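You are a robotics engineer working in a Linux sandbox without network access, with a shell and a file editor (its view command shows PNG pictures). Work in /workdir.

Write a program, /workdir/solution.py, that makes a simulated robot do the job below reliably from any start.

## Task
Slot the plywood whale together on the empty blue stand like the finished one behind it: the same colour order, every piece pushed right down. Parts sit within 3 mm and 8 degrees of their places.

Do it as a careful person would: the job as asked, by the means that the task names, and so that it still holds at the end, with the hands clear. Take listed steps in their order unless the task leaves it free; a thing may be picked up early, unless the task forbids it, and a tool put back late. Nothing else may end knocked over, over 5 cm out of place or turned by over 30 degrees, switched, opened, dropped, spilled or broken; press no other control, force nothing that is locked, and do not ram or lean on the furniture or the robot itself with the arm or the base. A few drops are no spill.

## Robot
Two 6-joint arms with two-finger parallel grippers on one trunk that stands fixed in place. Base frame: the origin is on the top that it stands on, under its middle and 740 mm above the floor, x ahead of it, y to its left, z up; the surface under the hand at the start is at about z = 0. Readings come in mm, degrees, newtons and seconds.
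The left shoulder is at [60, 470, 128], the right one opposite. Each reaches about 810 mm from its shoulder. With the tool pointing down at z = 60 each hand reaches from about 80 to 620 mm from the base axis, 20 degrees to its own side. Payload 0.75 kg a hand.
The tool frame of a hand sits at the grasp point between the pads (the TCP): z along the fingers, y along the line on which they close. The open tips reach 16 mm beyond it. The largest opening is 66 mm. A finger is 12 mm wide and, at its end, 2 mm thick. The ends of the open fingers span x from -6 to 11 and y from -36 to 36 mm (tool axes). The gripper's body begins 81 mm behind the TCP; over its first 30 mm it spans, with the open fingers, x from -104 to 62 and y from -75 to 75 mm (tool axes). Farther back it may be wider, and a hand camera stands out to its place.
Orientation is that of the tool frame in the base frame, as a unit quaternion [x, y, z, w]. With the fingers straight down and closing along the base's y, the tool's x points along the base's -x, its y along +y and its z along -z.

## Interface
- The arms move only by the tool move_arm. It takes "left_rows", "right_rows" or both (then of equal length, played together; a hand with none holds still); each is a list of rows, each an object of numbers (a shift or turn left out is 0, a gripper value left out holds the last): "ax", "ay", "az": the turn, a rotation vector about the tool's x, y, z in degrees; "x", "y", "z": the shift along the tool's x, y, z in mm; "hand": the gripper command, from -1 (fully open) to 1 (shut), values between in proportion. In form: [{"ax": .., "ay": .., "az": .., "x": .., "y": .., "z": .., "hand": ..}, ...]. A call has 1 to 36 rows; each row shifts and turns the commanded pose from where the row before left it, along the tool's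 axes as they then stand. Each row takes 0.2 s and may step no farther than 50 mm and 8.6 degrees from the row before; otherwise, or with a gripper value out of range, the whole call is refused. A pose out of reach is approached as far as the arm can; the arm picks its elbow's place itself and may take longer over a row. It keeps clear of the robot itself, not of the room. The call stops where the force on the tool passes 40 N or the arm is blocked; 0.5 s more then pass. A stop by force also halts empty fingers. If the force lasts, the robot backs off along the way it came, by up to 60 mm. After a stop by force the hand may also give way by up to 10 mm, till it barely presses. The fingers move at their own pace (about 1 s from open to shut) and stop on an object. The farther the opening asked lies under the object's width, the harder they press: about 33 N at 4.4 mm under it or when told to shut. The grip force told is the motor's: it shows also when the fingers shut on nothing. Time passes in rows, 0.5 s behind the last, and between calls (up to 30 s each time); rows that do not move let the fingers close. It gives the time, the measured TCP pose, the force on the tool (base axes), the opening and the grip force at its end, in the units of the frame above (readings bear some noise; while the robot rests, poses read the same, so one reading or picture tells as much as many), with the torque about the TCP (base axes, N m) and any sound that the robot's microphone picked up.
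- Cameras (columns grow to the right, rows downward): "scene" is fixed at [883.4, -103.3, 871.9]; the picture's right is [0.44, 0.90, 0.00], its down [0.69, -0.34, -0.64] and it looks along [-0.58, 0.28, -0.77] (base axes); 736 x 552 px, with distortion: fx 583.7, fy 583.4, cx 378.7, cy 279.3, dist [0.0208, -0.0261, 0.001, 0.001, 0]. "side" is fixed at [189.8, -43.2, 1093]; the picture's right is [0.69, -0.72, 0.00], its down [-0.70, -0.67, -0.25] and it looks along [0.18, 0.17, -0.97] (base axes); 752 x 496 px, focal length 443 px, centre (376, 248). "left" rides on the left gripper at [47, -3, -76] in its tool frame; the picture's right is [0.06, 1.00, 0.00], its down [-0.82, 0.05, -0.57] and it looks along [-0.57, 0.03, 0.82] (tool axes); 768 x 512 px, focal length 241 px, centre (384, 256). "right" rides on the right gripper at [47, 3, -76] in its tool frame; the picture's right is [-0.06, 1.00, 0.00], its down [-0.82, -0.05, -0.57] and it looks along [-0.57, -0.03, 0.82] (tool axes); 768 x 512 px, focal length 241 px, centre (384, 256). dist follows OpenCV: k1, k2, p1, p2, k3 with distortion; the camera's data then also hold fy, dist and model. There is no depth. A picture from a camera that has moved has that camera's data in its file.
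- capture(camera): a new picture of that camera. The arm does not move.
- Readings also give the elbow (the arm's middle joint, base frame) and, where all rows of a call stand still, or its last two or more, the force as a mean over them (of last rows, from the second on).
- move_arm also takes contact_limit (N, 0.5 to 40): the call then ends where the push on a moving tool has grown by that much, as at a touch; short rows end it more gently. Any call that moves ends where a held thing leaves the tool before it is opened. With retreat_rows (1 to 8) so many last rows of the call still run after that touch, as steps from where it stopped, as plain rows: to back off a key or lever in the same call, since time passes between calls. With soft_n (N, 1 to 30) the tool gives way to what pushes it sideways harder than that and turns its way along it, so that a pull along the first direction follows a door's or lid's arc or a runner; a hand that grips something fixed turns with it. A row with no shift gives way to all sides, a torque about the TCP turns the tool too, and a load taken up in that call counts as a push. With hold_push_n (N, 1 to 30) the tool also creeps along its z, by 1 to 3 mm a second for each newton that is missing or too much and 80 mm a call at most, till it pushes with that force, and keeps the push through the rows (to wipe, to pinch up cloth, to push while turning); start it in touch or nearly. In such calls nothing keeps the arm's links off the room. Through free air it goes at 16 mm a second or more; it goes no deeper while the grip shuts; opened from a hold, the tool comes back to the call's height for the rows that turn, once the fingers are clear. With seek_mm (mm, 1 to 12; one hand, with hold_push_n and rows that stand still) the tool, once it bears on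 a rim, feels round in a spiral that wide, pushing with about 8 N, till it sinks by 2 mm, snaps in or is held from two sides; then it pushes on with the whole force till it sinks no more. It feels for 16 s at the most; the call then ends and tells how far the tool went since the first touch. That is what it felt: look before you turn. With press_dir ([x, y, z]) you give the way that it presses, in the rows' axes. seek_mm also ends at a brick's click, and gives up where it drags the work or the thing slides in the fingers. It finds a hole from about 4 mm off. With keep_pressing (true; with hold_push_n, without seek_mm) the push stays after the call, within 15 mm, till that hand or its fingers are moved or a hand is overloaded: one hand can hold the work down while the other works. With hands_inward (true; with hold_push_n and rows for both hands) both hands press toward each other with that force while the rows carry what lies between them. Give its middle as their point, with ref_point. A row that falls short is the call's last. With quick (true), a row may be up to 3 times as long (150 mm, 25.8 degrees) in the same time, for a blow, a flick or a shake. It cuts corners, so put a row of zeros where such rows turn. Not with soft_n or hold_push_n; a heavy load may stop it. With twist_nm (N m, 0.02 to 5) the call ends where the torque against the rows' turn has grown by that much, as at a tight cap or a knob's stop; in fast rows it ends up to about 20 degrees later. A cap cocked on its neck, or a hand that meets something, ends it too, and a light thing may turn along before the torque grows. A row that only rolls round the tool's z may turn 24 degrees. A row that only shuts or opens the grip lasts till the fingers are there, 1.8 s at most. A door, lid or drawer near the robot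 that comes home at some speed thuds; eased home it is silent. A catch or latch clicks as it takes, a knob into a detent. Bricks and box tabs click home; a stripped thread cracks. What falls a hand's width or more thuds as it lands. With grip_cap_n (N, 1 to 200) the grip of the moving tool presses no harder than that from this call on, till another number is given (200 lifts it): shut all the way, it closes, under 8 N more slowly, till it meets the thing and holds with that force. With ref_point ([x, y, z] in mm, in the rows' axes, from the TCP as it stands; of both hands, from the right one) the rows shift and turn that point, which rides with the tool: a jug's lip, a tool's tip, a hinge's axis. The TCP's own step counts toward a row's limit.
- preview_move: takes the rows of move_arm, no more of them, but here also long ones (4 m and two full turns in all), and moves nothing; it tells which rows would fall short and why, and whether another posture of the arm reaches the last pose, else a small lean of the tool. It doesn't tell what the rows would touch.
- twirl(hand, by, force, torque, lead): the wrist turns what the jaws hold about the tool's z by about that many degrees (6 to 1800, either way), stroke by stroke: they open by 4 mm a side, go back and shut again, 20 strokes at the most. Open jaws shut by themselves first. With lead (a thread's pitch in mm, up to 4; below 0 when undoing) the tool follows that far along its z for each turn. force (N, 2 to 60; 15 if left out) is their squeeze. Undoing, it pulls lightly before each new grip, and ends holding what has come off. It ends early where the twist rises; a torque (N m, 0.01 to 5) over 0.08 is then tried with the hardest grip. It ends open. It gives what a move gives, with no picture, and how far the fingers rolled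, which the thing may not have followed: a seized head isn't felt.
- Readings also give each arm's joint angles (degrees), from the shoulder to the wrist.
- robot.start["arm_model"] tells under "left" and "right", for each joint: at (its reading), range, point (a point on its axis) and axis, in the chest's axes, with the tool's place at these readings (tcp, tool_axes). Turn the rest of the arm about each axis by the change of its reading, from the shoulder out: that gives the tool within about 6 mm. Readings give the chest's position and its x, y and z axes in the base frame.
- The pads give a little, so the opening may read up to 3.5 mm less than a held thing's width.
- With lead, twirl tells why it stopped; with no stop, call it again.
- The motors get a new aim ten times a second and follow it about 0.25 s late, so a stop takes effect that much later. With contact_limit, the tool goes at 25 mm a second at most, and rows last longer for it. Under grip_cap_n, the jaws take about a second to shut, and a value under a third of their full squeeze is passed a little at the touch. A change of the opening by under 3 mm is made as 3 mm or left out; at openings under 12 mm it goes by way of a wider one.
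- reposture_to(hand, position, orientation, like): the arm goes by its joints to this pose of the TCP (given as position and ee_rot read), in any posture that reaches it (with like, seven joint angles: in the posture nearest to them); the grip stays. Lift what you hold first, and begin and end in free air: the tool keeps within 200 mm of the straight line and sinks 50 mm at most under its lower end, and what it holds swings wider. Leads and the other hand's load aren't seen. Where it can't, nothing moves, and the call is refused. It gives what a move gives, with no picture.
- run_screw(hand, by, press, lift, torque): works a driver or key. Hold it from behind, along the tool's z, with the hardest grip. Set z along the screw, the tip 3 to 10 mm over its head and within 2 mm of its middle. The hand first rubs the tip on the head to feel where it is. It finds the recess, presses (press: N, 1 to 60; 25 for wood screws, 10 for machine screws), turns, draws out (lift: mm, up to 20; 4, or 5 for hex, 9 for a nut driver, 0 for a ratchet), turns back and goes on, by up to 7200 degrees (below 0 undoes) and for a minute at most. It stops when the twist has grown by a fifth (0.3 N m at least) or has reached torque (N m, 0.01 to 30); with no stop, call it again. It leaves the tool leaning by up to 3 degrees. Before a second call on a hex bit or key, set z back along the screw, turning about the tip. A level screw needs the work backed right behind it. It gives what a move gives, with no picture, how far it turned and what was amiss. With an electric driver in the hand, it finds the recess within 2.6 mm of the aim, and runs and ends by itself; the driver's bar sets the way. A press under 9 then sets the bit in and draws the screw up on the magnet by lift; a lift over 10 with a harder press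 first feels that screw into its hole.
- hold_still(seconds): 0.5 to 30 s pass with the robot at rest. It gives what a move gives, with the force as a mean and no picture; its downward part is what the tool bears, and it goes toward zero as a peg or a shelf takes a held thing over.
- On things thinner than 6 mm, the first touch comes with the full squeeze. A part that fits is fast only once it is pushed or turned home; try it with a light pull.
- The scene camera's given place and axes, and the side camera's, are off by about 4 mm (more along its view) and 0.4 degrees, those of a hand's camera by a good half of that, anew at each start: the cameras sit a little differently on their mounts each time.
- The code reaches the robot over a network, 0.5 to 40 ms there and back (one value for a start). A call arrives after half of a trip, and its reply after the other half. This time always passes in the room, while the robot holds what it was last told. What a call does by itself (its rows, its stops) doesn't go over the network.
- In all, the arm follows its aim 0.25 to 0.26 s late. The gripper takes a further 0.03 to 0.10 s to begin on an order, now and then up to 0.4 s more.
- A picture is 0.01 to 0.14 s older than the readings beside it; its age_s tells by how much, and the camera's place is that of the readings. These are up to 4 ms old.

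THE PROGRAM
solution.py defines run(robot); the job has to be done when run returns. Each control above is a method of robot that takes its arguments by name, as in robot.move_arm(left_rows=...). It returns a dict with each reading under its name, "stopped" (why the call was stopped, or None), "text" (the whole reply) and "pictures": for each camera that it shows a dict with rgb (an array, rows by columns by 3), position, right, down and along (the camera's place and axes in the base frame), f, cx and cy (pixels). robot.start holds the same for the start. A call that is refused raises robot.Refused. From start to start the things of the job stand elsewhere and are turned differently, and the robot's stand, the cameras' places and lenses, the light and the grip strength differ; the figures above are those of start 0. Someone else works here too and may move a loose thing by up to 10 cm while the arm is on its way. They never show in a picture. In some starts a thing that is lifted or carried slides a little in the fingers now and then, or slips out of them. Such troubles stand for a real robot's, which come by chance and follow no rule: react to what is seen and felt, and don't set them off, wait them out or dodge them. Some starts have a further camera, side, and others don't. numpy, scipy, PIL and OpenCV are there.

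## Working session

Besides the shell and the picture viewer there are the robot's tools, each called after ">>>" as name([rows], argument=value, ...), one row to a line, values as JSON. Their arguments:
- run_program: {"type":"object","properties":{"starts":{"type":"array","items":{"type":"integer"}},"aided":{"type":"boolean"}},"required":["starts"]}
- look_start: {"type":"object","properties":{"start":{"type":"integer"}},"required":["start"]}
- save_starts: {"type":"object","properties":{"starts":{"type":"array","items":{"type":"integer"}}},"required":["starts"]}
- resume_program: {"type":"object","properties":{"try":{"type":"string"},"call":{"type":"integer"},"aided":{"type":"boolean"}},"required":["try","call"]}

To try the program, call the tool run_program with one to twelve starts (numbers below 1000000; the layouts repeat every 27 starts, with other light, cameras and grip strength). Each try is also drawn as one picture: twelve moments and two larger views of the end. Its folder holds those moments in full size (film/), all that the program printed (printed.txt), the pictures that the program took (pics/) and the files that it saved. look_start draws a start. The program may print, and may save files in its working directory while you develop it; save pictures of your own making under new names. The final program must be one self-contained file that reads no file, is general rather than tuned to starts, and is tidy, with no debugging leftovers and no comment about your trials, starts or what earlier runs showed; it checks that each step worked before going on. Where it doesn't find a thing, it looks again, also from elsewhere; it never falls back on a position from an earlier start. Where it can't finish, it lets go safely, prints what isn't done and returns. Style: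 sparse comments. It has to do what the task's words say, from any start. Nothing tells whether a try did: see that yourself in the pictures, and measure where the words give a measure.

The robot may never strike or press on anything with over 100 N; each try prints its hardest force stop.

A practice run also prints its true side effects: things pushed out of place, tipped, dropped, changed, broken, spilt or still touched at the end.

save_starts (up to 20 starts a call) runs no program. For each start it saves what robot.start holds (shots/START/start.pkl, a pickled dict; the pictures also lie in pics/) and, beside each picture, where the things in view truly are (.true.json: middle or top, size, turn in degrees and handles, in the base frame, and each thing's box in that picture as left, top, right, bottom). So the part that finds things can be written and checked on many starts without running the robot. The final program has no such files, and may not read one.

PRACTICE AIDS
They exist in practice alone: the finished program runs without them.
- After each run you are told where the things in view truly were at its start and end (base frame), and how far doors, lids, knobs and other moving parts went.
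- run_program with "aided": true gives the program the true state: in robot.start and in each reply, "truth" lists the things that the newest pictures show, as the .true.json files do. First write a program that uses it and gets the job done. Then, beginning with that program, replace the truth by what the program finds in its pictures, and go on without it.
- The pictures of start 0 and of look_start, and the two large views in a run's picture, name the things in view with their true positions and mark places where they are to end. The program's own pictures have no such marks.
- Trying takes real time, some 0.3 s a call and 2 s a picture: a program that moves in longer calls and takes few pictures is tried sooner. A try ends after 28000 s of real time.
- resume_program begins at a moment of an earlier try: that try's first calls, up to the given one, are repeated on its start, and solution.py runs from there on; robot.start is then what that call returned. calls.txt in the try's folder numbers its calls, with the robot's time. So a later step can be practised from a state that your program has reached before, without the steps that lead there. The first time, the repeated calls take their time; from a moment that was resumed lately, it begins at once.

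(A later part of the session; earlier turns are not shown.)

View /workdir/runs/015_start26/film.png

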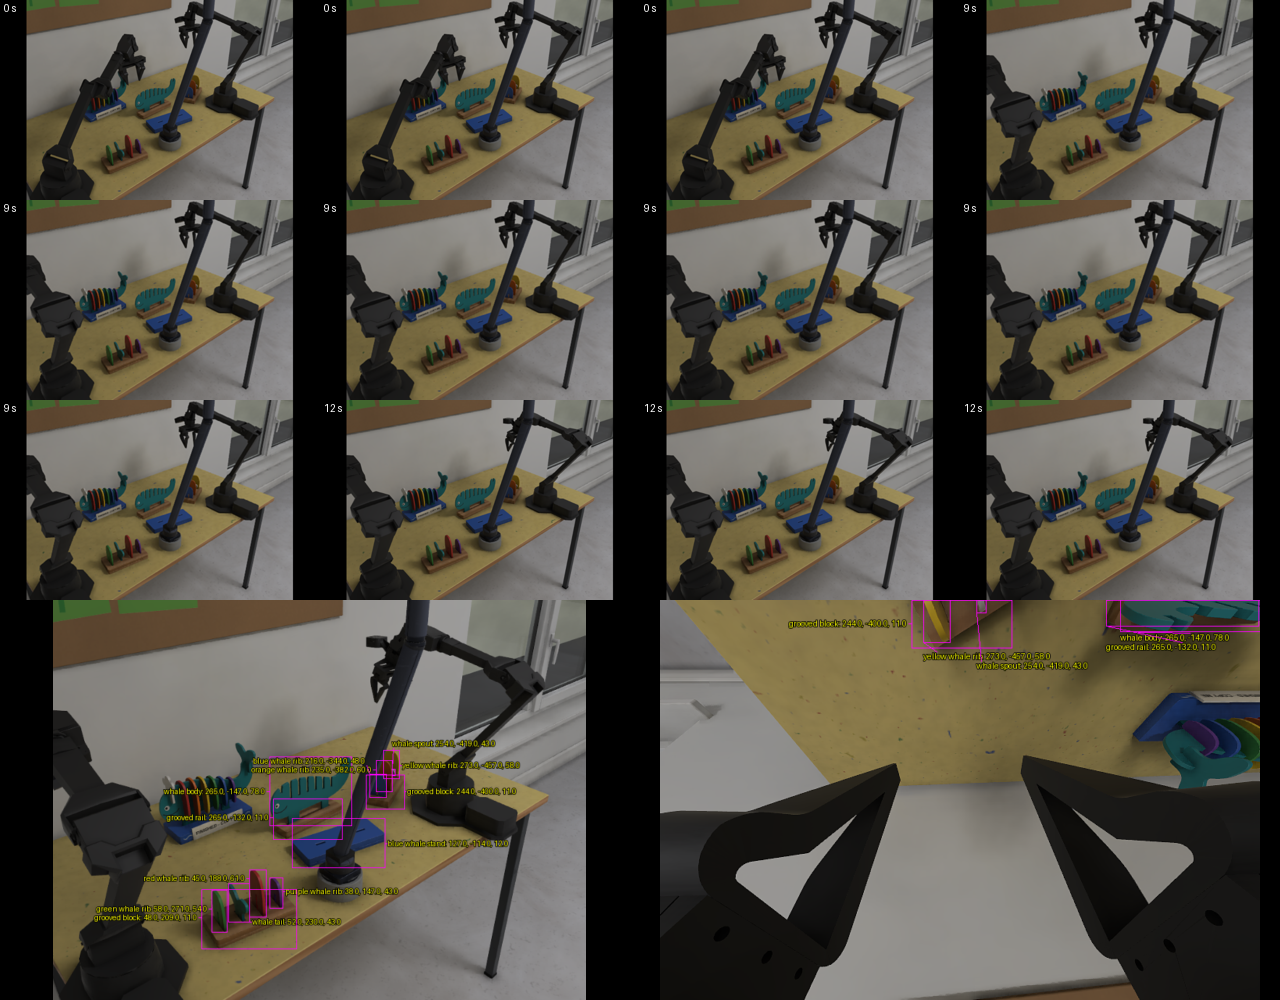

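View /workdir/runs/015_start21/film.png

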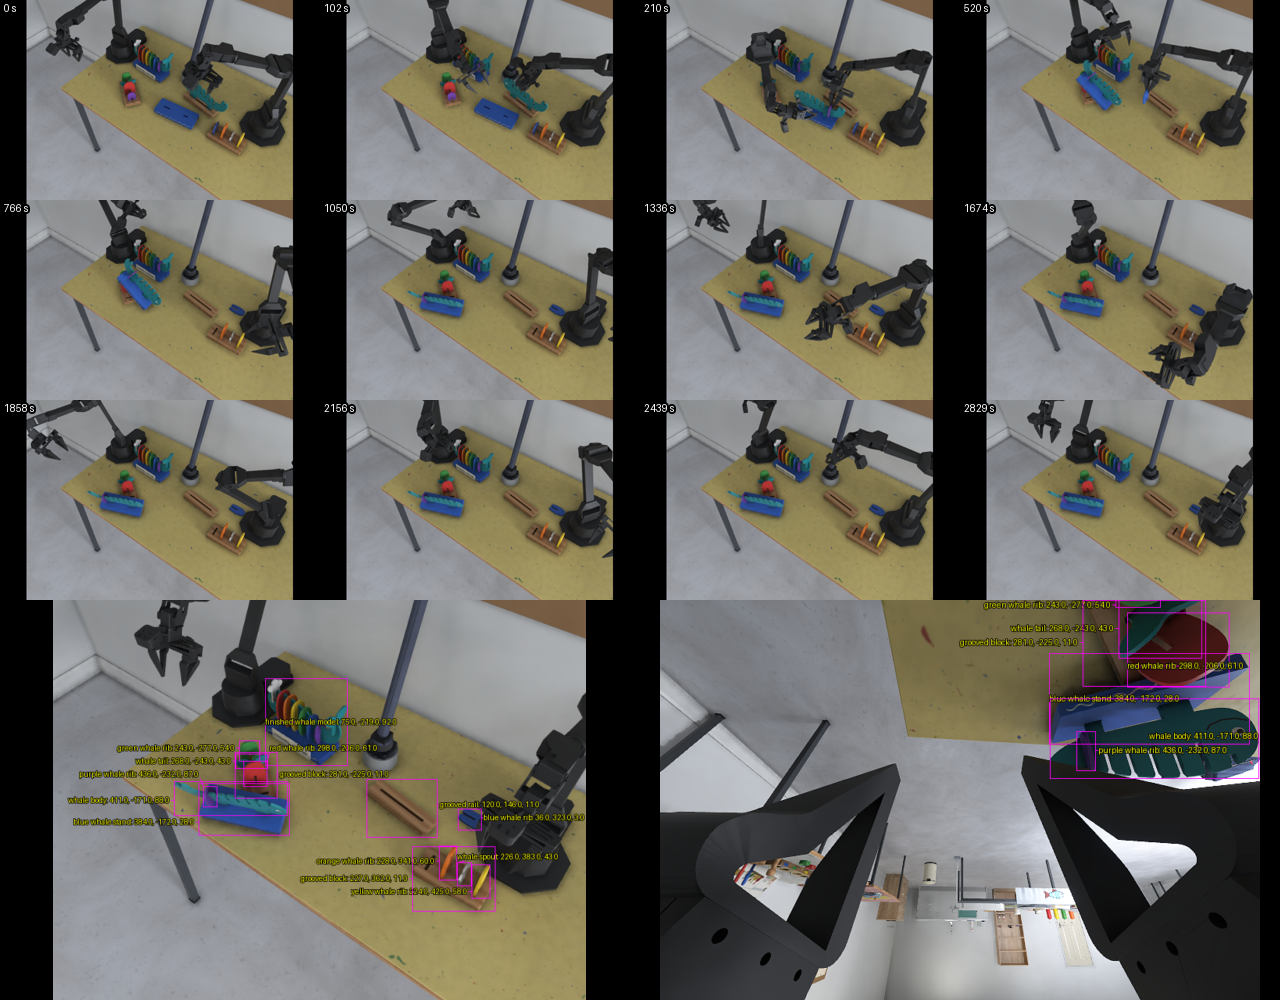

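```bash
cd /workdir; awk '$1>=108 && $1<=197' runs/015_start21/log.txt | cut -c1-230
```

```text
108     > l 6 push miss [-1.8  0.5 -0.2] [ 0.06  0.04  0.21  0.05  0.2  -0.01] gap 4.8 F [-2.  2. -1.] q [  28   10  114   16   95 -153]
109     > l 4 free miss [-0.9  0.6 -1.7] [ 0.08  0.27  0.17 -0.13  0.02 -0.24] gap 4.8 F [-2.  2. -2.] q [  29    7  111   16  101 -151]
109   plan blue rib
109    0.4s left 40@17,61 w6 None 
109   insert left blue rib
111     > l 52 free miss [-0.  -0.8 -0.1] [ 0.09  0.28 -0.24 -0.14  0.22  0.3 ] gap 4.8 F [ 1.  1. -2.] q [ 85   3 100 -44  82 101]
111    watch right blue rib
112      > r 8 free miss [-0.9  0.1 -2.6] [ 0.06  0.34 -0.1   0.02  0.18 -0.22] gap 65.9 F [ 5.  6. -1.] q [46 50 56 69 81 39]
114     look ri le 0.3s chi 4 sta 0.85/1119 blu 0.83/200
114          blue rib off [ 0.31  0.53 99.34 -0.27 -0.89  0.36] sd [0.3 0.2 0.3 0.2 0.8 0.4] sup 0.83/200 in left hand [-0.8 -0.1  0.3 -0.2  1.1  0.1] lean -0.5
115     > l 5 free miss [-1.   0.2  0.2] [ 0.13 -0.11  0.08  0.07  0.04 -0.01] gap 4.8 F [ 0. -1. -0.] q [ 85   3 103 -45  80 104]
117     look ri le 0.3s chi 1 sta 0.85/1175 blu 0.77/253
117          blue rib off [ 1.08 -0.3  82.15 -0.18 -0.05 -0.28] sd [0.3 0.2 0.3 0.2 0.7 0.4] sup 0.77/253 in left hand [-0.6 -0.1  0.4 -0.2  1.1  0.4] lean -0.5
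118     > l 2 free miss [ 0.3 -1.4 -1.1] [-0.02  0.1   0.11 -0.12 -0.51  0.1 ] gap 4.8 F [-0. -1. -2.] q [ 85   3 104 -46  79 105]
119     > l 2 free miss [ 0.4  0.2 -0.3] [-0.06 -0.06  0.14 -0.06 -0.17 -0.26] gap 4.8 F [ 1. -4. -1.] q [ 85   3 104 -46  79 104]
120     > l 5 push miss [ 0.2 -0.2  0.9] [-0.06 -0.11 -0.08  0.08 -0.06 -0.38] gap 4.8 F [-0. -2. -1.] q [ 85   4 105 -46  78 105]
121      sweep blue rib blue (50, 50) 0.76 [  1.  -0. -16.  -0.  -4.   0.] 0.0s
121      try blue rib 2 0.64 0.6s
121     look ri 1.0s chi 6 sta 0.74/513 blu 0.59/145
121          blue rib off [-0.86  0.14 71.02 -0.2   3.93 -0.4 ] sd [0.6 0.7 0.5 0.6 0.9 0.7] sup 0.59/145 in left hand [ 2.1 -0.1 -0.5 -0.2 -2.8  0.7] lean -0.4
122     > l 7 push miss [ 0.1 -0.1  1.4] [-0.    0.06 -0.36  0.08  0.46 -0.44] gap 4.8 F [-0. -1. -2.] q [ 83   5 106 -43  74 105]
124     look ri le 0.3s chi 3 sta 0.86/1323 blu 0.73/229
124          blue rib off [-0.9  -0.32 44.99 -0.15  0.88 -0.22] sd [0.5 0.3 0.4 0.2 0.6 0.5] sup 0.73/229 in left hand [ 3.4 -0.   0.2  0.  -3.6  0.7] lean -0.4
125     > l 2 free miss [-0.7  0.7  0.6] [ 0.22 -0.01  0.01 -0.2   0.4  -0.1 ] gap 4.8 F [-0.  1. -3.] q [ 83   5 106 -42  74 104]
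126     > l 4 push miss [0.5 0.2 1. ] [-0.08 -0.1  -0.07  0.02  0.09 -0.13] gap 4.8 F [-1. -5.  0.] q [ 82   5 107 -42  73 105]
127     > l 5 push miss [ 0.2 -0.3  0.7] [-0.08  0.05 -0.27  0.2   0.2  -0.32] gap 4.8 F [ 0. -5.  0.] q [ 82   6 108 -42  71 106]
128      sweep blue rib blue (50, 50) 0.73 [-10.  -0.   6.   0.  -0.  -0.] 0.0s
128      try blue rib 2 0.55 0.7s
128     look ri 1.1s chi 1 sta 0.77/517 blu 0.56/115
128          blue rib off [-1.66 -0.04 25.91 -0.22  1.   -0.19] sd [0.8 0.7 0.3 0.6 0.9 0.8] sup 0.56/115 in left hand [ 3.9  0.   0.1 -0.1 -5.1  0.8] lean -0.8
129     > l 5 push miss [2.5 0.9 2.6] [-0.22 -0.22 -0.07 -0.39  0.21  0.07] gap 4.8 F [ 2.  1. -1.] q [ 82   7 109 -42  70 107]
130     > l 6 push miss [2.3 0.4 4.4] [-0.18 -0.53 -0.03 -0.43  0.08 -0.2 ] gap 4.8 F [1. 1. 2.] q [ 82   7 110 -43  68 108]
131      sweep stand blue (125, 125) 0.37 [-11.   5.  -0.   0.   0.   0.] 0.1s
131      try stand 1 0.73 0.2s
131      sweep blue rib blue (50, 50) 0.54 [-12.  -0.  10.  -0.   0.  -0.] 0.0s
131      try blue rib 2 0.44 0.6s
131     look ri 1.3s chi 5 sta 0.69/484 blu 0.45/94
131          blue rib off [-1.31  0.18 10.55  0.15  3.1  -0.03] sd [1.  0.9 0.4 0.8 1.1 1. ] sup 0.45/94 in left hand [ 4.2  0.  -0.1 -0.2 -5.6  0.8] lean 1.4
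132     > l 5 push miss [-1.8 -0.5  3. ] [ 0.39 -0.31 -0.12 -0.12  0.43 -0.19] gap 4.8 F [-2. -4.  5.] q [ 80   7 110 -40  67 105]
133     > l 6 push miss [-1.8 -0.7  6.3] [ 0.44 -0.87 -0.03 -0.22  0.35 -0.52] gap 4.9 F [-3.  2. 10.] q [ 80   7 111 -40  66 106]
134      sweep stand blue (125, 125) 0.36 [-4.  0. -0.  0.  0.  0.] 0.2s
134      try stand 1 0.56 0.2s
134      sweep blue rib blue (50, 50) 0.43 [  8.   0.  14.   0. -18.   0.] 0.0s
134      try blue rib 2 0.60 0.6s
134     look ri 1.4s chi 3 sta 0.70/495 blu 0.60/91
134          blue rib off [ -1.28  -0.01  80.19 179.78  -1.05   3.75] sd [0.7 0.5 0.4 0.6 0.9 0.6] sup 0.60/91 in left hand [ -3.9   0.3  52.7  -1.2 172.8  -0.6] lean 1.8
134    STUCK the left arm can't reach
134   recover
134    grip 0.0
135     gap 4.8 33.1
136     > l 6 push miss [-0.8  2.5 -5.2] [-0.12  0.38  0.4   0.42  0.04 -0.77] gap 4.9 F [ 0. -0. -6.] q [ 80   5 108 -38  70 102]
136   plan blue rib
136    0.4s right 70@-4,75 w6 [380. -39. 337.  18.  18.  12.] noseat
136   hand_over blue rib right
136    park right
137      > r 27 free miss [ 0.1 -0.2  0.3] [-0.19 -0.18  0.12  0.18 -0.25  0.03] gap 65.9 F [1. 1. 1.] q [  5 -35 115   0  80   0]
139     TEXT None clock: 315.5 | left_position: [358.7, -52.4, 355.2] | left_ee_rot: [0.407, -0.106, 0.899, -0.122] | left_ft_force: [0.4, -1.2, -0.4] | left_ft_torque: [0.0, 0.05, 0.01] | left_finger_gap: 4.8 | left_grasp_force: 
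139     > l 50 free miss [ 0.1 -0.5 -0.2] [ 0.04 -0.01 -0.05  0.17 -0.17 -0.17] gap 4.8 F [ 0. -1. -0.] q [  74   40   68 -135   85  -84]
139    watch right blue rib
140      > r 32 free miss [-0.9  0.3  0.5] [ 0.06  0.1  -0.19  0.03  0.3   0.07] gap 65.9 F [-4. -1. -2.] q [21 15 83 87 86 97]
141      sweep blue rib blue (50, 50) 0.49 [ 10.   0. -46.  -0. -26.   0.] 0.0s
141      try blue rib 2 0.33 0.2s
141     look ri 0.3s chi 0 blu 0.01/188
141          blue rib sup 0.01/188 [ -3.9   0.3  52.6  -1.2 172.8  -0.6]
141    STUCK the blue rib isn't where it was
141   recover
141    grip 0.0
142     gap 4.8 33.1
142   plan blue rib
142    0.3s right 70@-4,75 w6 [267. -18. 249.  34.  45.  -8.] noseat
142   hand_over blue rib right
143     > l 19 free miss [ 1.1 -0.1  1.6] [-0.11 -0.03 -0.32  0.19 -0.06  0.01] gap 4.8 F [-0. -4.  0.] q [  87   19  100 -111   70  -80]
143    watch right blue rib
144      > r 12 free miss [ 4.3 -3.3  5. ] [-0.77 -0.41 -0.31  0.11  0.18  1.02] gap 65.9 F [ 3. -3.  5.] q [ 29   5 111  86  79  76]
145      sweep blue rib blue (50, 50) 0.48 [  9.   0. -50.  -0.  -4.   0.] 0.0s
145      try blue rib 2 0.17 0.2s
145     look ri 0.3s chi 1 blu 0.08/154
145          blue rib sup 0.08/154 [  0.3   0.4  52.   -1.2 176.1  -0.6]
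145    STUCK the blue rib isn't where it was
145   recover
145    grip 0.0
146     gap 4.8 33.0
146   plan blue rib
146    0.3s right 70@-4,75 w6 [337. -18. 369.  29.  17.  22.] noseat
146   hand_over blue rib right
147     > l 17 free miss [-0.2  2.7  3.1] [-0.1  -0.46  0.4  -0.3   0.25  0.26] gap 4.8 F [-0.  2. -1.] q [  78   32   75 -132   87 -102]
147    watch right blue rib
148      > r 16 free miss [-3.3  1.8 -2.7] [ 0.4  -0.26  0.77 -0.27 -0.1  -0.41] gap 65.9 F [-2. -0. -1.] q [ 26  20  68  86  94 106]
149      sweep blue rib blue (50, 50) 0.40 [ 11.   0. -39.   0. -35.   0.] 0.0s
149      try blue rib 2 0.21 0.2s
149     look ri 0.3s chi 1 blu 0.04/183
149          blue rib sup 0.04/183 [  3.2   0.4  52.4  -1.3 179.1  -0.6]
149    STUCK the blue rib isn't where it was
149   recover
149    grip 0.0
150     gap 4.8 33.4
150   plan blue rib
150    0.4s right 70@-4,75 w6 [390. -48. 309.  34.  20.  -5.] noseat
150   hand_over blue rib right
150    park right
151      > r 31 free miss [ 0.7  0.3 -2. ] [ 0.26  0.12  0.3  -0.25 -0.35  0.14] gap 65.9 F [-1.  0. -3.] q [  5 -35 115   0  80   0]
152     > l 12 free miss [-0.6 -0.4 -0.6] [ 0.11  0.01 -0.02  0.25 -0.06  0.06] gap 4.8 F [-1. -0.  1.] q [  71   28   85 -136   63  -78]
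152    watch right blue rib
154      > r 40 free miss [-1.   0.3  3.2] [ 0.04 -0.17 -0.32 -0.06  0.2   0.2 ] gap 65.9 F [-2. -2.  0.] q [ 23 -10 110  83  60 134]
155      sweep blue rib blue (50, 50) 0.38 [  6.   0. -46.  -0. -26.   0.] 0.0s
155      try blue rib 2 0.58 0.2s
155     look ri 0.3s chi 1 blu 0.58/91
155          blue rib sup 0.58/91 [  -8.2   -0.1    2.3    1.  -154.2    0.6]
155    STUCK the blue rib has moved
155   recover
155    grip 0.0
156     gap 4.8 32.6
156   plan blue rib
156    0.4s right 71@11,13 w6 [ 156.  -12.  319.   -6.  -12. -116.] noseat
156   hand_over blue rib right
159     > l 81 free miss [0.6 1.7 0.9] [-0.22 -0.21  0.14 -0.15  0.2   0.15] gap 4.8 F [-0.  2. -0.] q [ 63  11 108 132  84  45]
159    watch right blue rib
160      > r 21 free miss [-0.1 -0.4 -2.8] [ 0.   -0.1   0.36 -0.61 -0.13 -0.71] gap 65.9 F [-2. -0. -1.] q [ 43  23  70  80 108 101]
161     look ri 0.1s chi 2 blu 0.99/127
161          blue rib sup 0.99/127 [  -7.1   -0.1    0.4    0.9 -152.3    0.6]
161    grip 22.0
162     gap 22.4 0.0
164     > r 44 free miss [-1.5  1.9 -3.8] [ 0.07  0.51 -0.18  0.6   0.23 -0.27] gap 22.4 F [ 1. -1. -3.] q [ 92 -16 100 -36  48  40]
165      sweep blue rib blue (50, 50) 0.58 [ 41.  -0.  -7.  -0. -13.   0.] 0.0s
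165      try blue rib 2 0.72 0.1s
165     look ri 0.2s chi 1 blu 0.69/94
165          blue rib sup 0.69/94 [  -8.     0.     0.     0.7 -152.1   -0.1]
165    take right blue rib
166      > r 4 free miss [ 0.3 -0.2  6.3] [ 0.09 -0.13 -0.71 -0.26  0.32  0.18] gap 22.4 F [-1.  5.  3.] q [ 90 -14  99 -36  45  39]
167      > r 3 free miss [-0.4 -0.4 -0.8] [ 0.01 -0.2   0.45 -0.14 -0.44  0.01] gap 22.4 F [-0.  1. -1.] q [ 89 -14 101 -36  44  39]
168      > r 6 free miss [ 1.6  0.1 -0.6] [-0.43  0.04 -0.04  0.76 -0.2  -0.61] gap 22.4 F [ 0. -1. -3.] q [ 88 -11  99 -35  42  38]
169      > r 2 free miss [0.4 0.2 0.3] [ 0.05  0.11 -0.17 -0.23  0.25  0.07] gap 22.4 F [0. 2. 2.] q [ 88 -11  99 -36  43  39]
169     grip 0.0
170      gap 4.8 32.9
170    grip 20.8
171     gap 20.7 0.1
172     > l 6 free miss [ 0.5 -0.8 -0.1] [-0.01 -0.09 -0.04 -0.05 -0.47 -0.25] gap 20.7 F [ 2. -2. -1.] q [ 58  10 113 130  90  43]
172   plan blue rib
172    0.4s left 40@-17,60 w6 [163.   0. 304.  -1.  -1. -79.] 
172   hand_over blue rib left
172    park left
172     STUCK no way for the left arm
172   recover
172    grip 0.0
173     gap 4.8 33.1
174     > l 7 push miss [ 2.1 -0.5 -3.3] [-0.24  0.52 -0.06 -0.16  0.24  0.23] gap 20.7 F [ 0. -1. -1.] q [ 54  11 117 127  95  43]
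174   plan blue rib
174    0.3s left 40@-17,60 w6 [219.  92. 268.   1.  -8. -74.] 
174   hand_over blue rib left
174    park left
176      > l 34 free miss [ 1.9 -1.3  3.1] [ 0.58  0.4  -0.8  -0.39  0.24  0.58] gap 20.7 F [-1.  1. -0.] q [  6 -35 114   0  80   1]
177     > r 23 free miss [-0.3 -0.9  0.1] [ 0.05 -0.22  0.18 -0.37 -0.11  0.36] gap 4.8 F [-1. -4. -0.] q [ 61  13  84  63  45 -77]
177    watch left blue rib
177     grip 66.0
178      gap 65.9 0.0
179      > l 28 free miss [-0.2  0.4 -4.5] [ 0.02  0.34  0.39 -0.33  0.05 -0.2 ] gap 65.9 F [ 1. -1. -1.] q [ 30  13  91  67 108  92]
180     look le 0.1s chi 0 blu 0.99/162
180          blue rib sup 0.99/162 [ 0.1 -0.   0.6 -0.1 -0.1  0.3]
180    grip 22.0
181     gap 22.4 0.0
183     > l 47 free miss [-0.1 -0.3  0.6] [ 0.32 -0.35  0.5  -0.56 -0.91  0.81] gap 22.4 F [ 1. -1.  3.] q [ 67 -25 100   0  60  -8]
184      sweep blue rib blue (50, 50) 0.55 [-79.   0.  50.  -0.  66.  -0.] 0.0s
184      try blue rib 2 0.66 0.1s
184     look le 0.2s chi 1 blu 0.59/133
184          blue rib sup 0.59/133 [-0.1  0.   0.7 -0.1  0.1 -0.5]
184    take left blue rib
185      > l 5 free miss [ 0.7 -0.7 -0.1] [-0.16  0.32 -0.38  0.23  0.33 -0.42] gap 22.4 F [ 2. -3.  3.] q [ 68 -22 101  -1  58  -8]
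186      > l 5 free miss [-0.7  0.7 -1.1] [-0.   -0.08  0.18  0.14  0.14 -0.13] gap 22.4 F [ 1. -1. -2.] q [ 68 -21 102  -1  55  -8]
186     grip 0.0
187      gap 4.8 32.5
187    grip 20.8
188     gap 20.7 0.1
189     > r 6 free miss [0.5 1.  1.6] [ 0.01  0.13 -0.34  0.1  -0.04 -0.26] gap 20.7 F [ 2.  4. -0.] q [ 57   8  87  63  48 -79]
189   plan blue rib
189    0.3s left 40@-18,59 w6 None 
189   insert left blue rib
190     > l 26 free miss [-1.   2.2 -0.3] [ 0.07 -0.2   0.26  0.13  0.33  0.05] gap 4.8 F [0. 4. 0.] q [ 82   2 100 -41  82  98]
190    watch right blue rib
190     grip 66.0
191      gap 65.7 0.0
193      > r 38 free miss [20.1  2.8 56.5] [-1.33 -3.2  -2.61  4.09  0.28  7.24] gap 61.2 F [14. 12. 32.] q [41 40 75 89 78 23]
195      sweep stand blue (125, 125) -0.03 [ 108. -138.    0.   -0.    0.   45.] 0.2s
195      try stand 1 0.02 0.2s
195     look ri le 0.8s chi 5 sta 0.00/909 blu 0.72/280
195          blue rib off [-2.75  1.48 98.27  0.42 -1.62  0.15] sd [0.7 0.5 0.6 0.3 0.7 0.4] sup 0.72/280 in left hand [ 3.3 -0.2 -0.3 -0.4 -1.7 -0.1] lean 1.8
195    forget stand
195    STUCK the stand isn't where it was
195   recover
195    grip 0.0
196     gap 4.8 32.5
196   survey blue rib
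197      sweep block wood (125, 125) 0.07 [-34.  25.   0.   0.  -0.   8.] 0.2s
197      try block 1 0.03 0.3s
197     look sc 0.7s chi 0 rai 0.83/106 blo 0.86/257 blo 0.00/74 mod 0.82/470
197          blue rib sup 0.00/0 [ 3.3 -0.2 -0.3 -0.4 -1.7 -0.1]
197      sweep stand blue (470, 600) 0.22 [ 199. -308.] 0.3s
197     0.5s missing ['stand', 'body', 'purple rib'] colours True slots True
```

```bash
cd /workdir; cat runs/015_start26/calls.txt | cut -c1-1500; python3 - <<'E'
import pickle,numpy as np
for n in range(27):
    s=pickle.load(open(f'shots/{n}/start.pkl','rb'))
    print(n,np.round(s['left_position']),np.round(s['left_joint angles']),np.round(s['right_position']),np.round(s['right_joint angles']))
print(s['arm_model']['left']['range'])
L=pickle.load(open('runs/015_start26/rec.pkl','rb'))[0]
for r in L[0][1]['left_rows']: print({k:round(v,1) for k,v in r.items()})
print(L[0][2]['text'])
E
```

```text
1 2.4 s move_arm
2 8.9 s move_arm
3 12.0 s move_arm
0 [321. 268. 288.] [ 38.  -4.   0.  83.   0. 102.  38.] [351. -36. 215.] [ 56.  41.   0.  30.   0. 110.  56.]
1 [281.  65. 272.] [ 61.  25.   0.  46.   0. 110.  61.] [ 355. -220.  217.] [40.  6.  0. 85.  0. 90. 40.]
2 [338. 100. 215.] [53. 22.  0. 62.  0. 97. 53.] [ 362. -207.  216.] [41.  9.  0. 82.  0. 91. 41.]
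3 [331. 121. 216.] [52. 17.  0. 69.  0. 94. 52.] [ 310. -169.  252.] [50.  7.  0. 77.  0. 97. 50.]
4 [332. 119. 216.] [52. 18.  0. 68.  0. 95. 52.] [ 373. -186.  217.] [42. 13.  0. 75. -0. 93. 42.]
5 [286. 209. 297.] [ 49.  -1.   0.  78.   0. 104.  49.] [289. -20. 262.] [ 63.  44.   0.  14.   0. 122.  63.]
6 [290. 404. 264.] [ 16. -22.   0. 105.  -0.  98.  16.] [ 395. -469.  203.] [ 0. -4.  0. 99. -0. 85. -0.]
7 [345.  71. 214.] [ 54.  29.   0.  50.   0. 101.  54.] [ 400. -276.  216.] [30.  7.  0. 84. -0. 90. 30.]
8 [334. 251. 218.] [39. -1.  0. 93.  0. 89. 38.] [352. -28. 216.] [ 57.  49.   0.  14.   0. 118.  56.]
9 [288.  11. 215.] [ 64.  37.   0.  37.   0. 107.  63.] [ 267. -322.  347.] [ 36. -15.   0.  83.   0. 113.  36.]
10 [360. 211. 218.] [41.  8.  0. 82. -0. 91. 40.] [275. -90. 270.] [ 61.  18.   0.  57.   0. 106.  60.]
11 [295. 195. 283.] [ 50.   2.   0.  77.   0. 102.  49.] [352. -32. 215.] [ 56.  44.   0.  24.   0. 113.  56.]
12 [422. 430. 270.] [ 6.  2.  0. 79. -0. 99.  6.] [351. -42. 215.] [ 56.  39.   0.  33.   0. 109.  56.]
13 [288.  13. 215.] [ 64.  36.   0.  38.   0. 107.  63.] [ 276. -222.  303.] [ 49.  -4.   0.  80.   0. 104.  49.]
14 [300. 292. 309.] [ 36. -10.   0.  85.   0. 105.  36.] [ 396. -471.  203.] [-0. -4.  0. 99.  0. 85. -0.]
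15 [396. 470. 203.] [ 0. -4.  0. 99. -0. 86. -0.] [ 395. -470.  203.] [ 0. -4.  0. 99. -0. 86.  0.]
16 [376. 180. 216.] [42. 14.  0. 73.  0. 93. 42.] [ 334. -112.  247.] [ 52.  20.   0.  58.   0. 102.  52.]
17 [344.  77. 216.] [ 54.  28.   0.  53.   0. 100.  54.] [ 318. -152.  217.] [51. 10.  0. 79.  0. 92. 51.]
18 [396. 470. 261.] [-0. -4.  0. 88.  0. 97. -0.] [ 379. -360.  267.] [19. -3.  0. 86. -0. 98. 19.]
19 [312. 166. 263.] [ 50.   8.   0.  73.   0. 100.  50.] [ 330. -123.  216.] [52. 17.  0. 70.  0. 94. 52.]
20 [347.  60. 215.] [ 55.  32.   0.  45.   0. 104.  55.] [ 283. -212.  305.] [ 49.  -1.   0.  77.   0. 105.  49.]
21 [282. 215. 324.] [ 49.  -1.   0.  72.   0. 109.  49.] [ 396. -470.  203.] [ 0. -4.  0. 99. -0. 85.  0.]
22 [366. 200. 217.] [41. 10.  0. 79.  0. 92. 41.] [ 319. -151.  217.] [51. 11.  0. 78.  0. 92. 51.]
23 [307. 284. 331.] [ 37.  -6.   0.  77.   0. 110.  37.] [288.   9. 214.] [ 64.  49.   0.  15.   0. 117.  64.]
24 [334. 252. 277.] [ 39.  -0.   0.  81.   0. 100.  38.] [351. -37. 215.] [ 56.  41.   0.  30.  -0. 110.  56.]
25 [382. 388. 256.] [14. -4.  0. 90. -0. 95. 14.] [ 396. -471.  250.] [-0. -4.  0. 90.  0. 94. -0.]
26 [289. -10. 208.] [ 64.  51.   0.  11.   0. 119.  64.] [ 288. -415.  302.] [ 14. -21.   0.  97.  -0. 105.  14.]
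[[-175.0, 175.0], [-104.0, 70.0], [0.0, 0.0], [2.0, 178.0], [-175.0, 175.0], [-105.0, 126.0], [-175.0, 175.0]]
{'x': -4.5, 'y': 5.0, 'z': -9.3, 'ax': 0.8, 'ay': -0.4, 'az': 0.1}
{'x': -4.1, 'y': 3.4, 'z': -2.9, 'ax': 0.2, 'ay': -0.1, 'az': 0.0}
{'x': -6.0, 'y': 5.2, 'z': -4.2, 'ax': 0.3, 'ay': -0.1, 'az': 0.1}
{'x': -7.8, 'y': 7.2, 'z': -5.6, 'ax': 0.3, 'ay': -0.2, 'az': 0.1}
{'x': -9.3, 'y': 9.3, 'z': -6.8, 'ax': 0.4, 'ay': -0.3, 'az': 0.1}
{'x': -10.6, 'y': 11.7, 'z': -7.9, 'ax': 0.5, 'ay': -0.4, 'az': 0.1}
{'x': -13.0, 'y': 16.5, 'z': -10.1, 'ax': 0.6, 'ay': -0.5, 'az': 0.2}
{'x': -13.1, 'y': 19.6, 'z': -10.8, 'ax': 0.6, 'ay': -0.7, 'az': 0.2}
{'x': -12.5, 'y': 22.8, 'z': -11.2, 'ax': 0.6, 'ay': -0.8, 'az': 0.2}
{'x': -10.3, 'y': 23.7, 'z': -10.4, 'ax': 0.5, 'ay': -0.9, 'az': 0.2}
{'x': -8.0, 'y': 24.4, 'z': -9.5, 'ax': 0.4, 'ay': -0.9, 'az': 0.2}
{'x': -5.7, 'y': 24.8, 'z': -8.6, 'ax': 0.4, 'ay': -1.0, 'az': 0.3}
{'x': -3.4, 'y': 25.1, 'z': -7.6, 'ax': 0.3, 'ay': -1.0, 'az': 0.3}
{'x': -1.1, 'y': 25.0, 'z': -6.7, 'ax': 0.2, 'ay': -1.0, 'az': 0.3}
{'x': 1.2, 'y': 24.8, 'z': -5.7, 'ax': 0.1, 'ay': -1.1, 'az': 0.3}
{'x': 3.4, 'y': 24.4, 'z': -4.7, 'ax': -0.0, 'ay': -1.1, 'az': 0.3}
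{'x': 5.5, 'y': 23.7, 'z': -3.7, 'ax': -0.1, 'ay': -1.1, 'az': 0.3}
{'x': 7.5, 'y': 22.9, 'z': -2.7, 'ax': -0.2, 'ay': -1.1, 'az': 0.3}
{'x': 9.4, 'y': 21.9, 'z': -1.7, 'ax': -0.3, 'ay': -1.1, 'az': 0.3}
{'x': 11.2, 'y': 20.7, 'z': -0.6, 'ax': -0.4, 'ay': -1.1, 'az': 0.3}
{'x': 12.8, 'y': 19.4, 'z': 0.4, 'ax': -0.5, 'ay': -1.1, 'az': 0.3}
{'x': 14.3, 'y': 18.0, 'z': 1.5, 'ax': -0.6, 'ay': -1.1, 'az': 0.4}
{'x': 14.0, 'y': 14.9, 'z': 2.2, 'ax': -0.7, 'ay': -1.0, 'az': 0.3}
{'x': 13.2, 'y': 12.1, 'z': 2.7, 'ax': -0.7, 'ay': -0.8, 'az': 0.3}
{'x': 10.3, 'y': 8.4, 'z': 2.5, 'ax': -0.5, 'ay': -0.6, 'az': 0.2}
{'x': 7.1, 'y': 5.3, 'z': 1.8, 'ax': -0.4, 'ay': -0.4, 'az': 0.2}
{'x': 5.4, 'y': 3.8, 'z': 1.5, 'ax': -0.3, 'ay': -0.3, 'az': 0.1}
{'x': 3.6, 'y': 2.4, 'z': 1.0, 'ax': -0.2, 'ay': -0.2, 'az': 0.1}
{'x': 1.8, 'y': 1.2, 'z': 0.5, 'ax': -0.1, 'ay': -0.1, 'az': 0.0}
{'x': 0.0, 'y': 0.0, 'z': 0.0, 'ax': 0.0, 'ay': 0.0, 'az': 0.0}
{'x': 0.0, 'y': 0.0, 'z': 0.0, 'ax': 0.0, 'ay': 0.0, 'az': 0.0}
{'x': -1.7, 'y': -0.5, 'z': -0.7, 'ax': 0.0, 'ay': 0.0, 'az': -0.1}
clock: 2.4
left_position: [330.7, 27.7, 186.0]
left_ee_rot: [0.011, 0.997, 0.066, -0.041]
left_ft_force: [0.0, -1.6, -4.0]
left_ft_torque: [-2.7, -1.89, 0.01]
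left_finger_gap: 65.9
left_grasp_force: 0.0
left_joint angles: [58.5, 53.7, 0.0, 11.5, 0.0, 123.7, 57.2]
left_elbow: [205.0, 234.1, 257.8]
right_position: [288.5, -415.4, 301.7]
right_ee_rot: [0.0, 1.0, -0.003, -0.005]
right_ft_force: [0.7, -0.1, 1.9]
right_ft_torque: [0.05, 0.08, 0.04]
right_finger_gap: 65.9
right_grasp_force: 0.0
right_joint angles: [13.6, -21.4, 0.0, 97.4, -0.1, 104.6, 13.5]
right_elbow: [7.9, -483.0, 428.9]
left joints allow a turn about the tool's z of: [230.0, -110.0]
chest position: [-0.1, 0.1, 128.0]
chest axes: [[1.0, 0.0, 0.0], [0.0, 1.0, 0.0], [0.0, 0.0, 1.0]]
stops so far: 1
stopped in row 8 (left hand): the arm was blocked; the commanded pose is now the measured one
```

```bash
cd /workdir; cat dev/m.py; ls runs/015_start21/ov | head -60 | tr '\n' ' '; python3 dev/m.py 015_start21 2 0.6 121_right 128_right 131_right 134_right
```

```text
import sys,cv2,numpy as np,os,glob
# m.py run cols scale [crop] prefixes...
run=sys.argv[1]; cols=int(sys.argv[2]); sc=float(sys.argv[3]); fs=sys.argv[4:]; crop=None
ims=[]
for a in fs:
    if ',' in a: crop=list(map(int,a.split(','))); continue
    for f in sorted(glob.glob(f'runs/{run}/ov/{a}*.jpg') if not a.startswith('p') else glob.glob(f'runs/{run}/pics/{a[1:]}*.png')):
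        im=cv2.imread(f); k=1 if a.startswith('p') else 1.5
        if crop: im=im[int(crop[1]*k):int(crop[3]*k),int(crop[0]*k):int(crop[2]*k)]
        im=cv2.resize(im,None,fx=sc/k,fy=sc/k,interpolation=cv2.INTER_CUBIC if sc>k else cv2.INTER_AREA)
        cv2.putText(im,os.path.basename(f)[:-4],(4,16),0,0.55,(0,0,255),2); ims.append(im)
H=max(i.shape[0] for i in ims);W=max(i.shape[1] for i in ims)
ims=[cv2.copyMakeBorder(i,0,H-i.shape[0],0,W-i.shape[1],0) for i in ims]
while len(ims)%cols: ims.append(ims[0]*0)
cv2.imwrite('dev/a.png',np.vstack([np.hstack(ims[i:i+cols]) for i in range(0,len(ims),cols)]))
003_scene.jpg 005_left.jpg 007_left.jpg 009_left.jpg 011_left.jpg 014_left.jpg 016_right.jpg 018_right.jpg 020_right.jpg 022_right.jpg 024_right.jpg 027_left.jpg 027_scene.jpg 030_left.jpg 041_left.jpg 041_right.jpg 044_left.jpg 044_right.jpg 052_right.jpg 054_right.jpg 059_left.jpg 059_right.jpg 063_left.jpg 063_scene.jpg 066_left.jpg 075_left.jpg 075_right.jpg 078_left.jpg 078_right.jpg 081_right.jpg 084_left.jpg 084_right.jpg 088_right.jpg 091_right.jpg 096_left.jpg 096_right.jpg 101_left.jpg 101_scene.jpg 104_left.jpg 114_left.jpg 114_right.jpg 117_left.jpg 117_right.jpg 121_right.jpg 124_left.jpg 124_right.jpg 128_right.jpg 131_right.jpg 134_right.jpg 141_right.jpg 145_right.jpg 149_right.jpg 155_right.jpg 161_right.jpg 165_right.jpg 180_left.jpg 184_left.jpg 195_left.jpg 195_right.jpg 197_scene.jpg 
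```

View /workdir/dev/a.png

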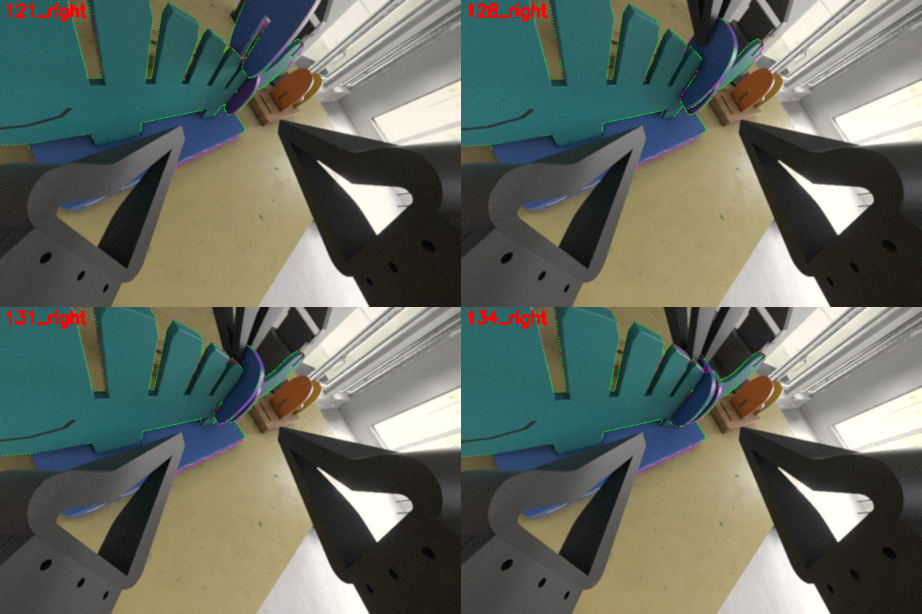

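```bash
cd /workdir; python3 dev/m.py 015_start21 2 2.6 320,0,560,230 121_right 128_right 131_right 134_right
```

```text
(no output)
```

View /workdir/dev/a.png

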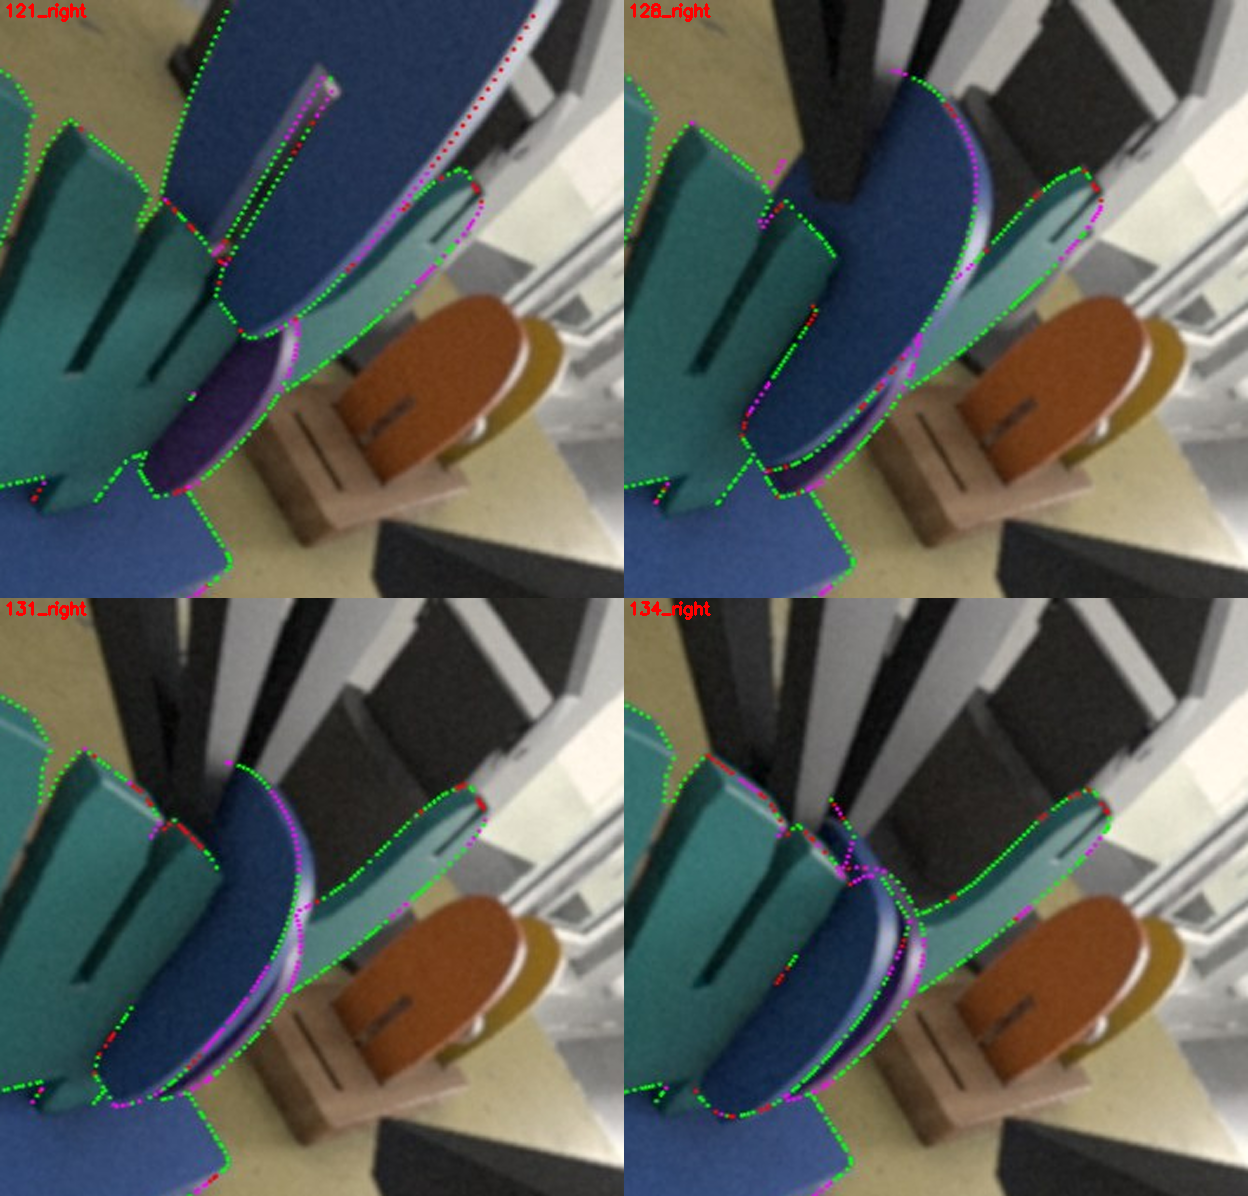

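```bash
cd /workdir; awk '$1>=66 && $1<=84' runs/015_start18/log.txt | cut -c1-200; echo; awk '$1>=316 && $1<=350' runs/015_start20/log.txt | cut -c1-200
```

```text
 66      sweep model blue (125, 125) 0.37 [ 3. -2. -0.  0.  0.  0.] 1.0s
 66      try model 1 0.70 0.7s
 66     look ri sc 2.6s chi 4 sta 0.96/392 rai 0.89/123 blo 0.90/676 blo 0.86/219 mod 0.69/518
 66          purple rib sup 0.93/71 
 66    grip 22.0
 67     gap 22.6 0.1
 68     > r 8 free miss [-0.7  0.3  1.8] [ 0.08 -0.32 -0.01  0.08  0.25  0.06] gap 22.6 F [-2. -1.  0.] q [ 32   4 117  -1  89   4]
 69      sweep rail wood (125, 125) 0.46 [ 0.  4. -0.  0.  0.  0.] 0.0s
 69      try rail 1 0.63 0.3s
 69     look ri 0.6s chi 5 sta 0.00/0 rai 0.63/121 blo 0.81/595 blo 0.00/0 mod 1.00/22
 69          purple rib sup 0.81/85 
 69    take right purple rib
 70      > r 5 free miss [-0.2 -0.2  0.2] [-0.02  0.01 -0.01  0.01  0.11 -0.28] gap 22.6 F [-1.  0.  0.] q [ 32   5 121  -1  85   4]
 71      > r 5 free miss [ 0.3  0.4 -0.5] [ 0.06  0.23 -0.13 -0.01  0.04  0.15] gap 22.6 F [ 1.  2. -2.] q [ 32   5 123  -1  81   5]
 71     grip 0.0
 72      gap 4.9 25.8
 73     > r 6 push miss [ 0.7  0.2 -0.5] [ 0.01  0.21 -0.13 -0.06 -0.04  0.02] gap 4.9 F [-0.  0. -0.] q [ 32   3 121  -1  86   4]
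 74     > r 4 free miss [-0.2  0.4 -0.9] [ 0.02  0.25 -0.02  0.1   0.02  0.3 ] gap 4.9 F [ 2.  1. -0.] q [ 32   0 118   0  92   5]
 74   plan purple rib
 74    0.5s right -30@-17,50 w6 None 
 74   insert right purple rib
 75     > r 33 free miss [-1.7 -0.5 -0.8] [ 0.2  -0.05  0.27 -0.1   0.13  0.04] gap 4.9 F [-2. -6. -4.] q [ 75  30  61 -32  94 -79]
 75    watch left purple rib
 75     STUCK no way for the left arm
 75   recover
 75    grip 0.0
 76     gap 4.9 24.8
 76   plan purple rib
 76    0.4s right -30@-17,50 w6 None 
 76   insert right purple rib
 77     > r 1 free miss [ 0.5  1.3 -1.6] [-0.01  0.18 -0.01  0.03 -0.34  0.06] gap 4.9 F [ 3. 11.  1.] q [ 74  30  60 -31  93 -79]
 77    watch left purple rib
 77     STUCK no way for the left arm
 77   recover
 77    grip 0.0
 78     gap 4.9 25.3
 78   plan purple rib
 78    0.4s right -30@-17,50 w6 None 
 78   insert right purple rib
 79     > r 1 free miss [0.2 0.2 0. ] [-0.07 -0.04  0.01  0.14 -0.12 -0.26] gap 4.9 F [3. 9. 3.] q [ 74  30  60 -31  93 -79]
 79    watch left purple rib
 82      > l 87 free miss [-1.2  0.3  1.1] [ 0.06 -0.38  0.28 -0.25 -0.11  0.47] gap 66.0 F [-0.  0. -2.] q [28 42 79 75 87 24]
 84     look le ri 0.2s chi 5 sta 0.86/674 pur 0.95/181
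 84          purple rib off [-2.99 -0.48 86.95 -0.03  5.38  0.27] sd [0.3 0.4 0.5 0.3 0.5 0.4] sup 0.95/181 in right hand [ 0.4  0.1  1.  -0.2 -5.2 -0.3] lean 0.0

316      > l 5 free miss [-0.1  0.1 -0.5] [-0.01 -0.03  0.11  0.01 -0.18  0.  ] gap 21.9 F [ 0. -2. -1.] q [ 79  12 124 -54  71 136]
316     grip 0.0
317      gap 5.2 32.7
318     > l 6 push miss [-0.   1.1 -0.5] [ 0.04 -0.1   0.36 -0.23 -0.14  0.42] gap 5.2 F [ 1.  1. -1.] q [ 79   9 123 -53  73 133]
319     > l 4 free miss [ 0.4 -0.1 -0. ] [ 0.01 -0.03  0.11 -0.22 -0.14  0.11] gap 5.2 F [ 1. -2. -1.] q [ 79   4 121 -52  77 127]
319   plan spout
319    0.2s right 50@0,64 w6 [ 168. -103.  280.   -5.   -4.   83.] 
319   hand_over spout right
321     > l 37 free miss [ 1.6 -0.7 -0.8] [-0.18  0.13  0.01  0.18 -0.19  0.09] gap 5.2 F [ 1. -4.  1.] q [ 76  12  68  15  52 -26]
321    watch right spout
321     grip 66.0
322      gap 66.0 0.0
324      > r 49 free miss [-0.2 -0.6  0.8] [ 0.01 -0.03 -0.2   0.14  0.24 -0.11] gap 66.0 F [ 0. -1. -2.] q [116  10  99 -78 110 -80]
325     look ri 0.1s chi 2 spo 0.82/163
325          spout sup 0.82/163 [ 2.5  0.  -1.6 -0.2  0.5  0.1]
325    grip 22.0
326     gap 21.4 0.1
328     > r 44 free miss [0.3 1.2 0.1] [-0.11  0.18 -0.09  0.28 -0.16 -0.42] gap 21.4 F [1. 3. 4.] q [ 72 -27 101   3  58 -18]
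329     look ri 0.0s chi 1 spo 0.94/119
329          spout sup 0.94/119 [ 2.4  0.  -2.2  0.2  1.2 -0.1]
329    take right spout
330      > r 5 free miss [-0.4  0.3 -1.3] [ 0.04  0.07  0.12  0.11 -0.02 -0.06] gap 21.4 F [-1. -0. -2.] q [ 73 -25 103   3  54 -17]
331      > r 5 free miss [-0.4  0.3 -0.5] [ 0.28  0.04  0.01 -0.55 -0.01  0.42] gap 21.4 F [0. 3. 3.] q [ 74 -23 103   2  51 -17]
331     grip 0.0
332      gap 19.3 33.1
332     grip 22.0
333      gap 22.3 0.1
333     STUCK the spout isn't in the fingers
333   recover
333    grip 0.0
334     gap 5.2 33.0
335     > r 8 push miss [ 0.5 -0.2  1.3] [-0.02 -0.08 -0.07 -0.15 -0.1   0.28] gap 22.3 F [-1.  1. -1.] q [ 73 -27 101   3  57 -17]
335   plan spout
335    0.3s right 50@-18,52 w6 [139. -66. 270.  -1.  -1.  83.] 
335   hand_over spout right
336     > l 6 free miss [ 1.1  0.  -0.1] [-0.03 -0.06  0.14 -0.25 -0.26  0.05] gap 5.2 F [ 2. -7.  4.] q [ 77   4  81  18  48 -25]
336    watch right spout
336     grip 66.0
337      gap 65.5 0.0
339      > r 43 free miss [-0.1 -1.4 -0. ] [-0.12 -0.21  0.28 -0.17  0.06 -0.13] gap 65.5 F [ 1.  0. -1.] q [ 42  21  84  67 117  88]
340      sweep spout white (50, 50) 0.53 [-33.   0. -47.  -0.  15.   0.] 0.0s
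340      try spout 2 0.66 0.2s
340     look ri 0.2s chi 0 spo 0.66/151
340          spout sup 0.66/151 [ 2.6  0.  -2.6  0.3  0.7 -0.1]
340    grip 22.0
341     gap 22.3 0.1
343     > r 43 free miss [-0.   1.3 -0.2] [ 0.    0.1   0.08  0.15 -0.4   0.18] gap 22.3 F [1. 2. 0.] q [ 77 -25 104   3  54 -11]
344     look ri 0.0s chi 0 spo 0.94/108
344          spout sup 0.94/108 [ 2.5  0.1 -2.7  0.7  1.  -0.1]
344    take right spout
345      > r 5 free miss [-0.7  0.1 -0.1] [ 0.07  0.12 -0.21  0.04  0.35 -0.03] gap 22.3 F [-0.  1. -0.] q [ 78 -23 104   3  51 -11]
346      > r 5 free miss [0.3 0.5 0.8] [ 0.09  0.1  -0.23 -0.33  0.07  0.26] gap 22.3 F [1. 3. 3.] q [ 78 -21 105   2  49 -10]
346     grip 0.0
347      gap 5.2 33.2
347    grip 21.2
348     gap 21.3 0.0
349     > l 6 free miss [-0.6 -0.2 -0.1] [ 0.02  0.07 -0.11  0.11  0.16 -0.16] gap 21.3 F [ 1. -4.  2.] q [ 76  -1  82  18  51 -25]
349   plan spout
349    0.3s right 50@-17,53 w6 None 
349   insert right spout
350     > r 23 free miss [ 1.1 -1.4 -1. ] [-0.26  0.06  0.1  -0.01  0.01 -0.35] gap 5.2 F [1. 2. 1.] q [ 66 -22 128 -53  51  72]
350    watch left spout
350     grip 66.0
```

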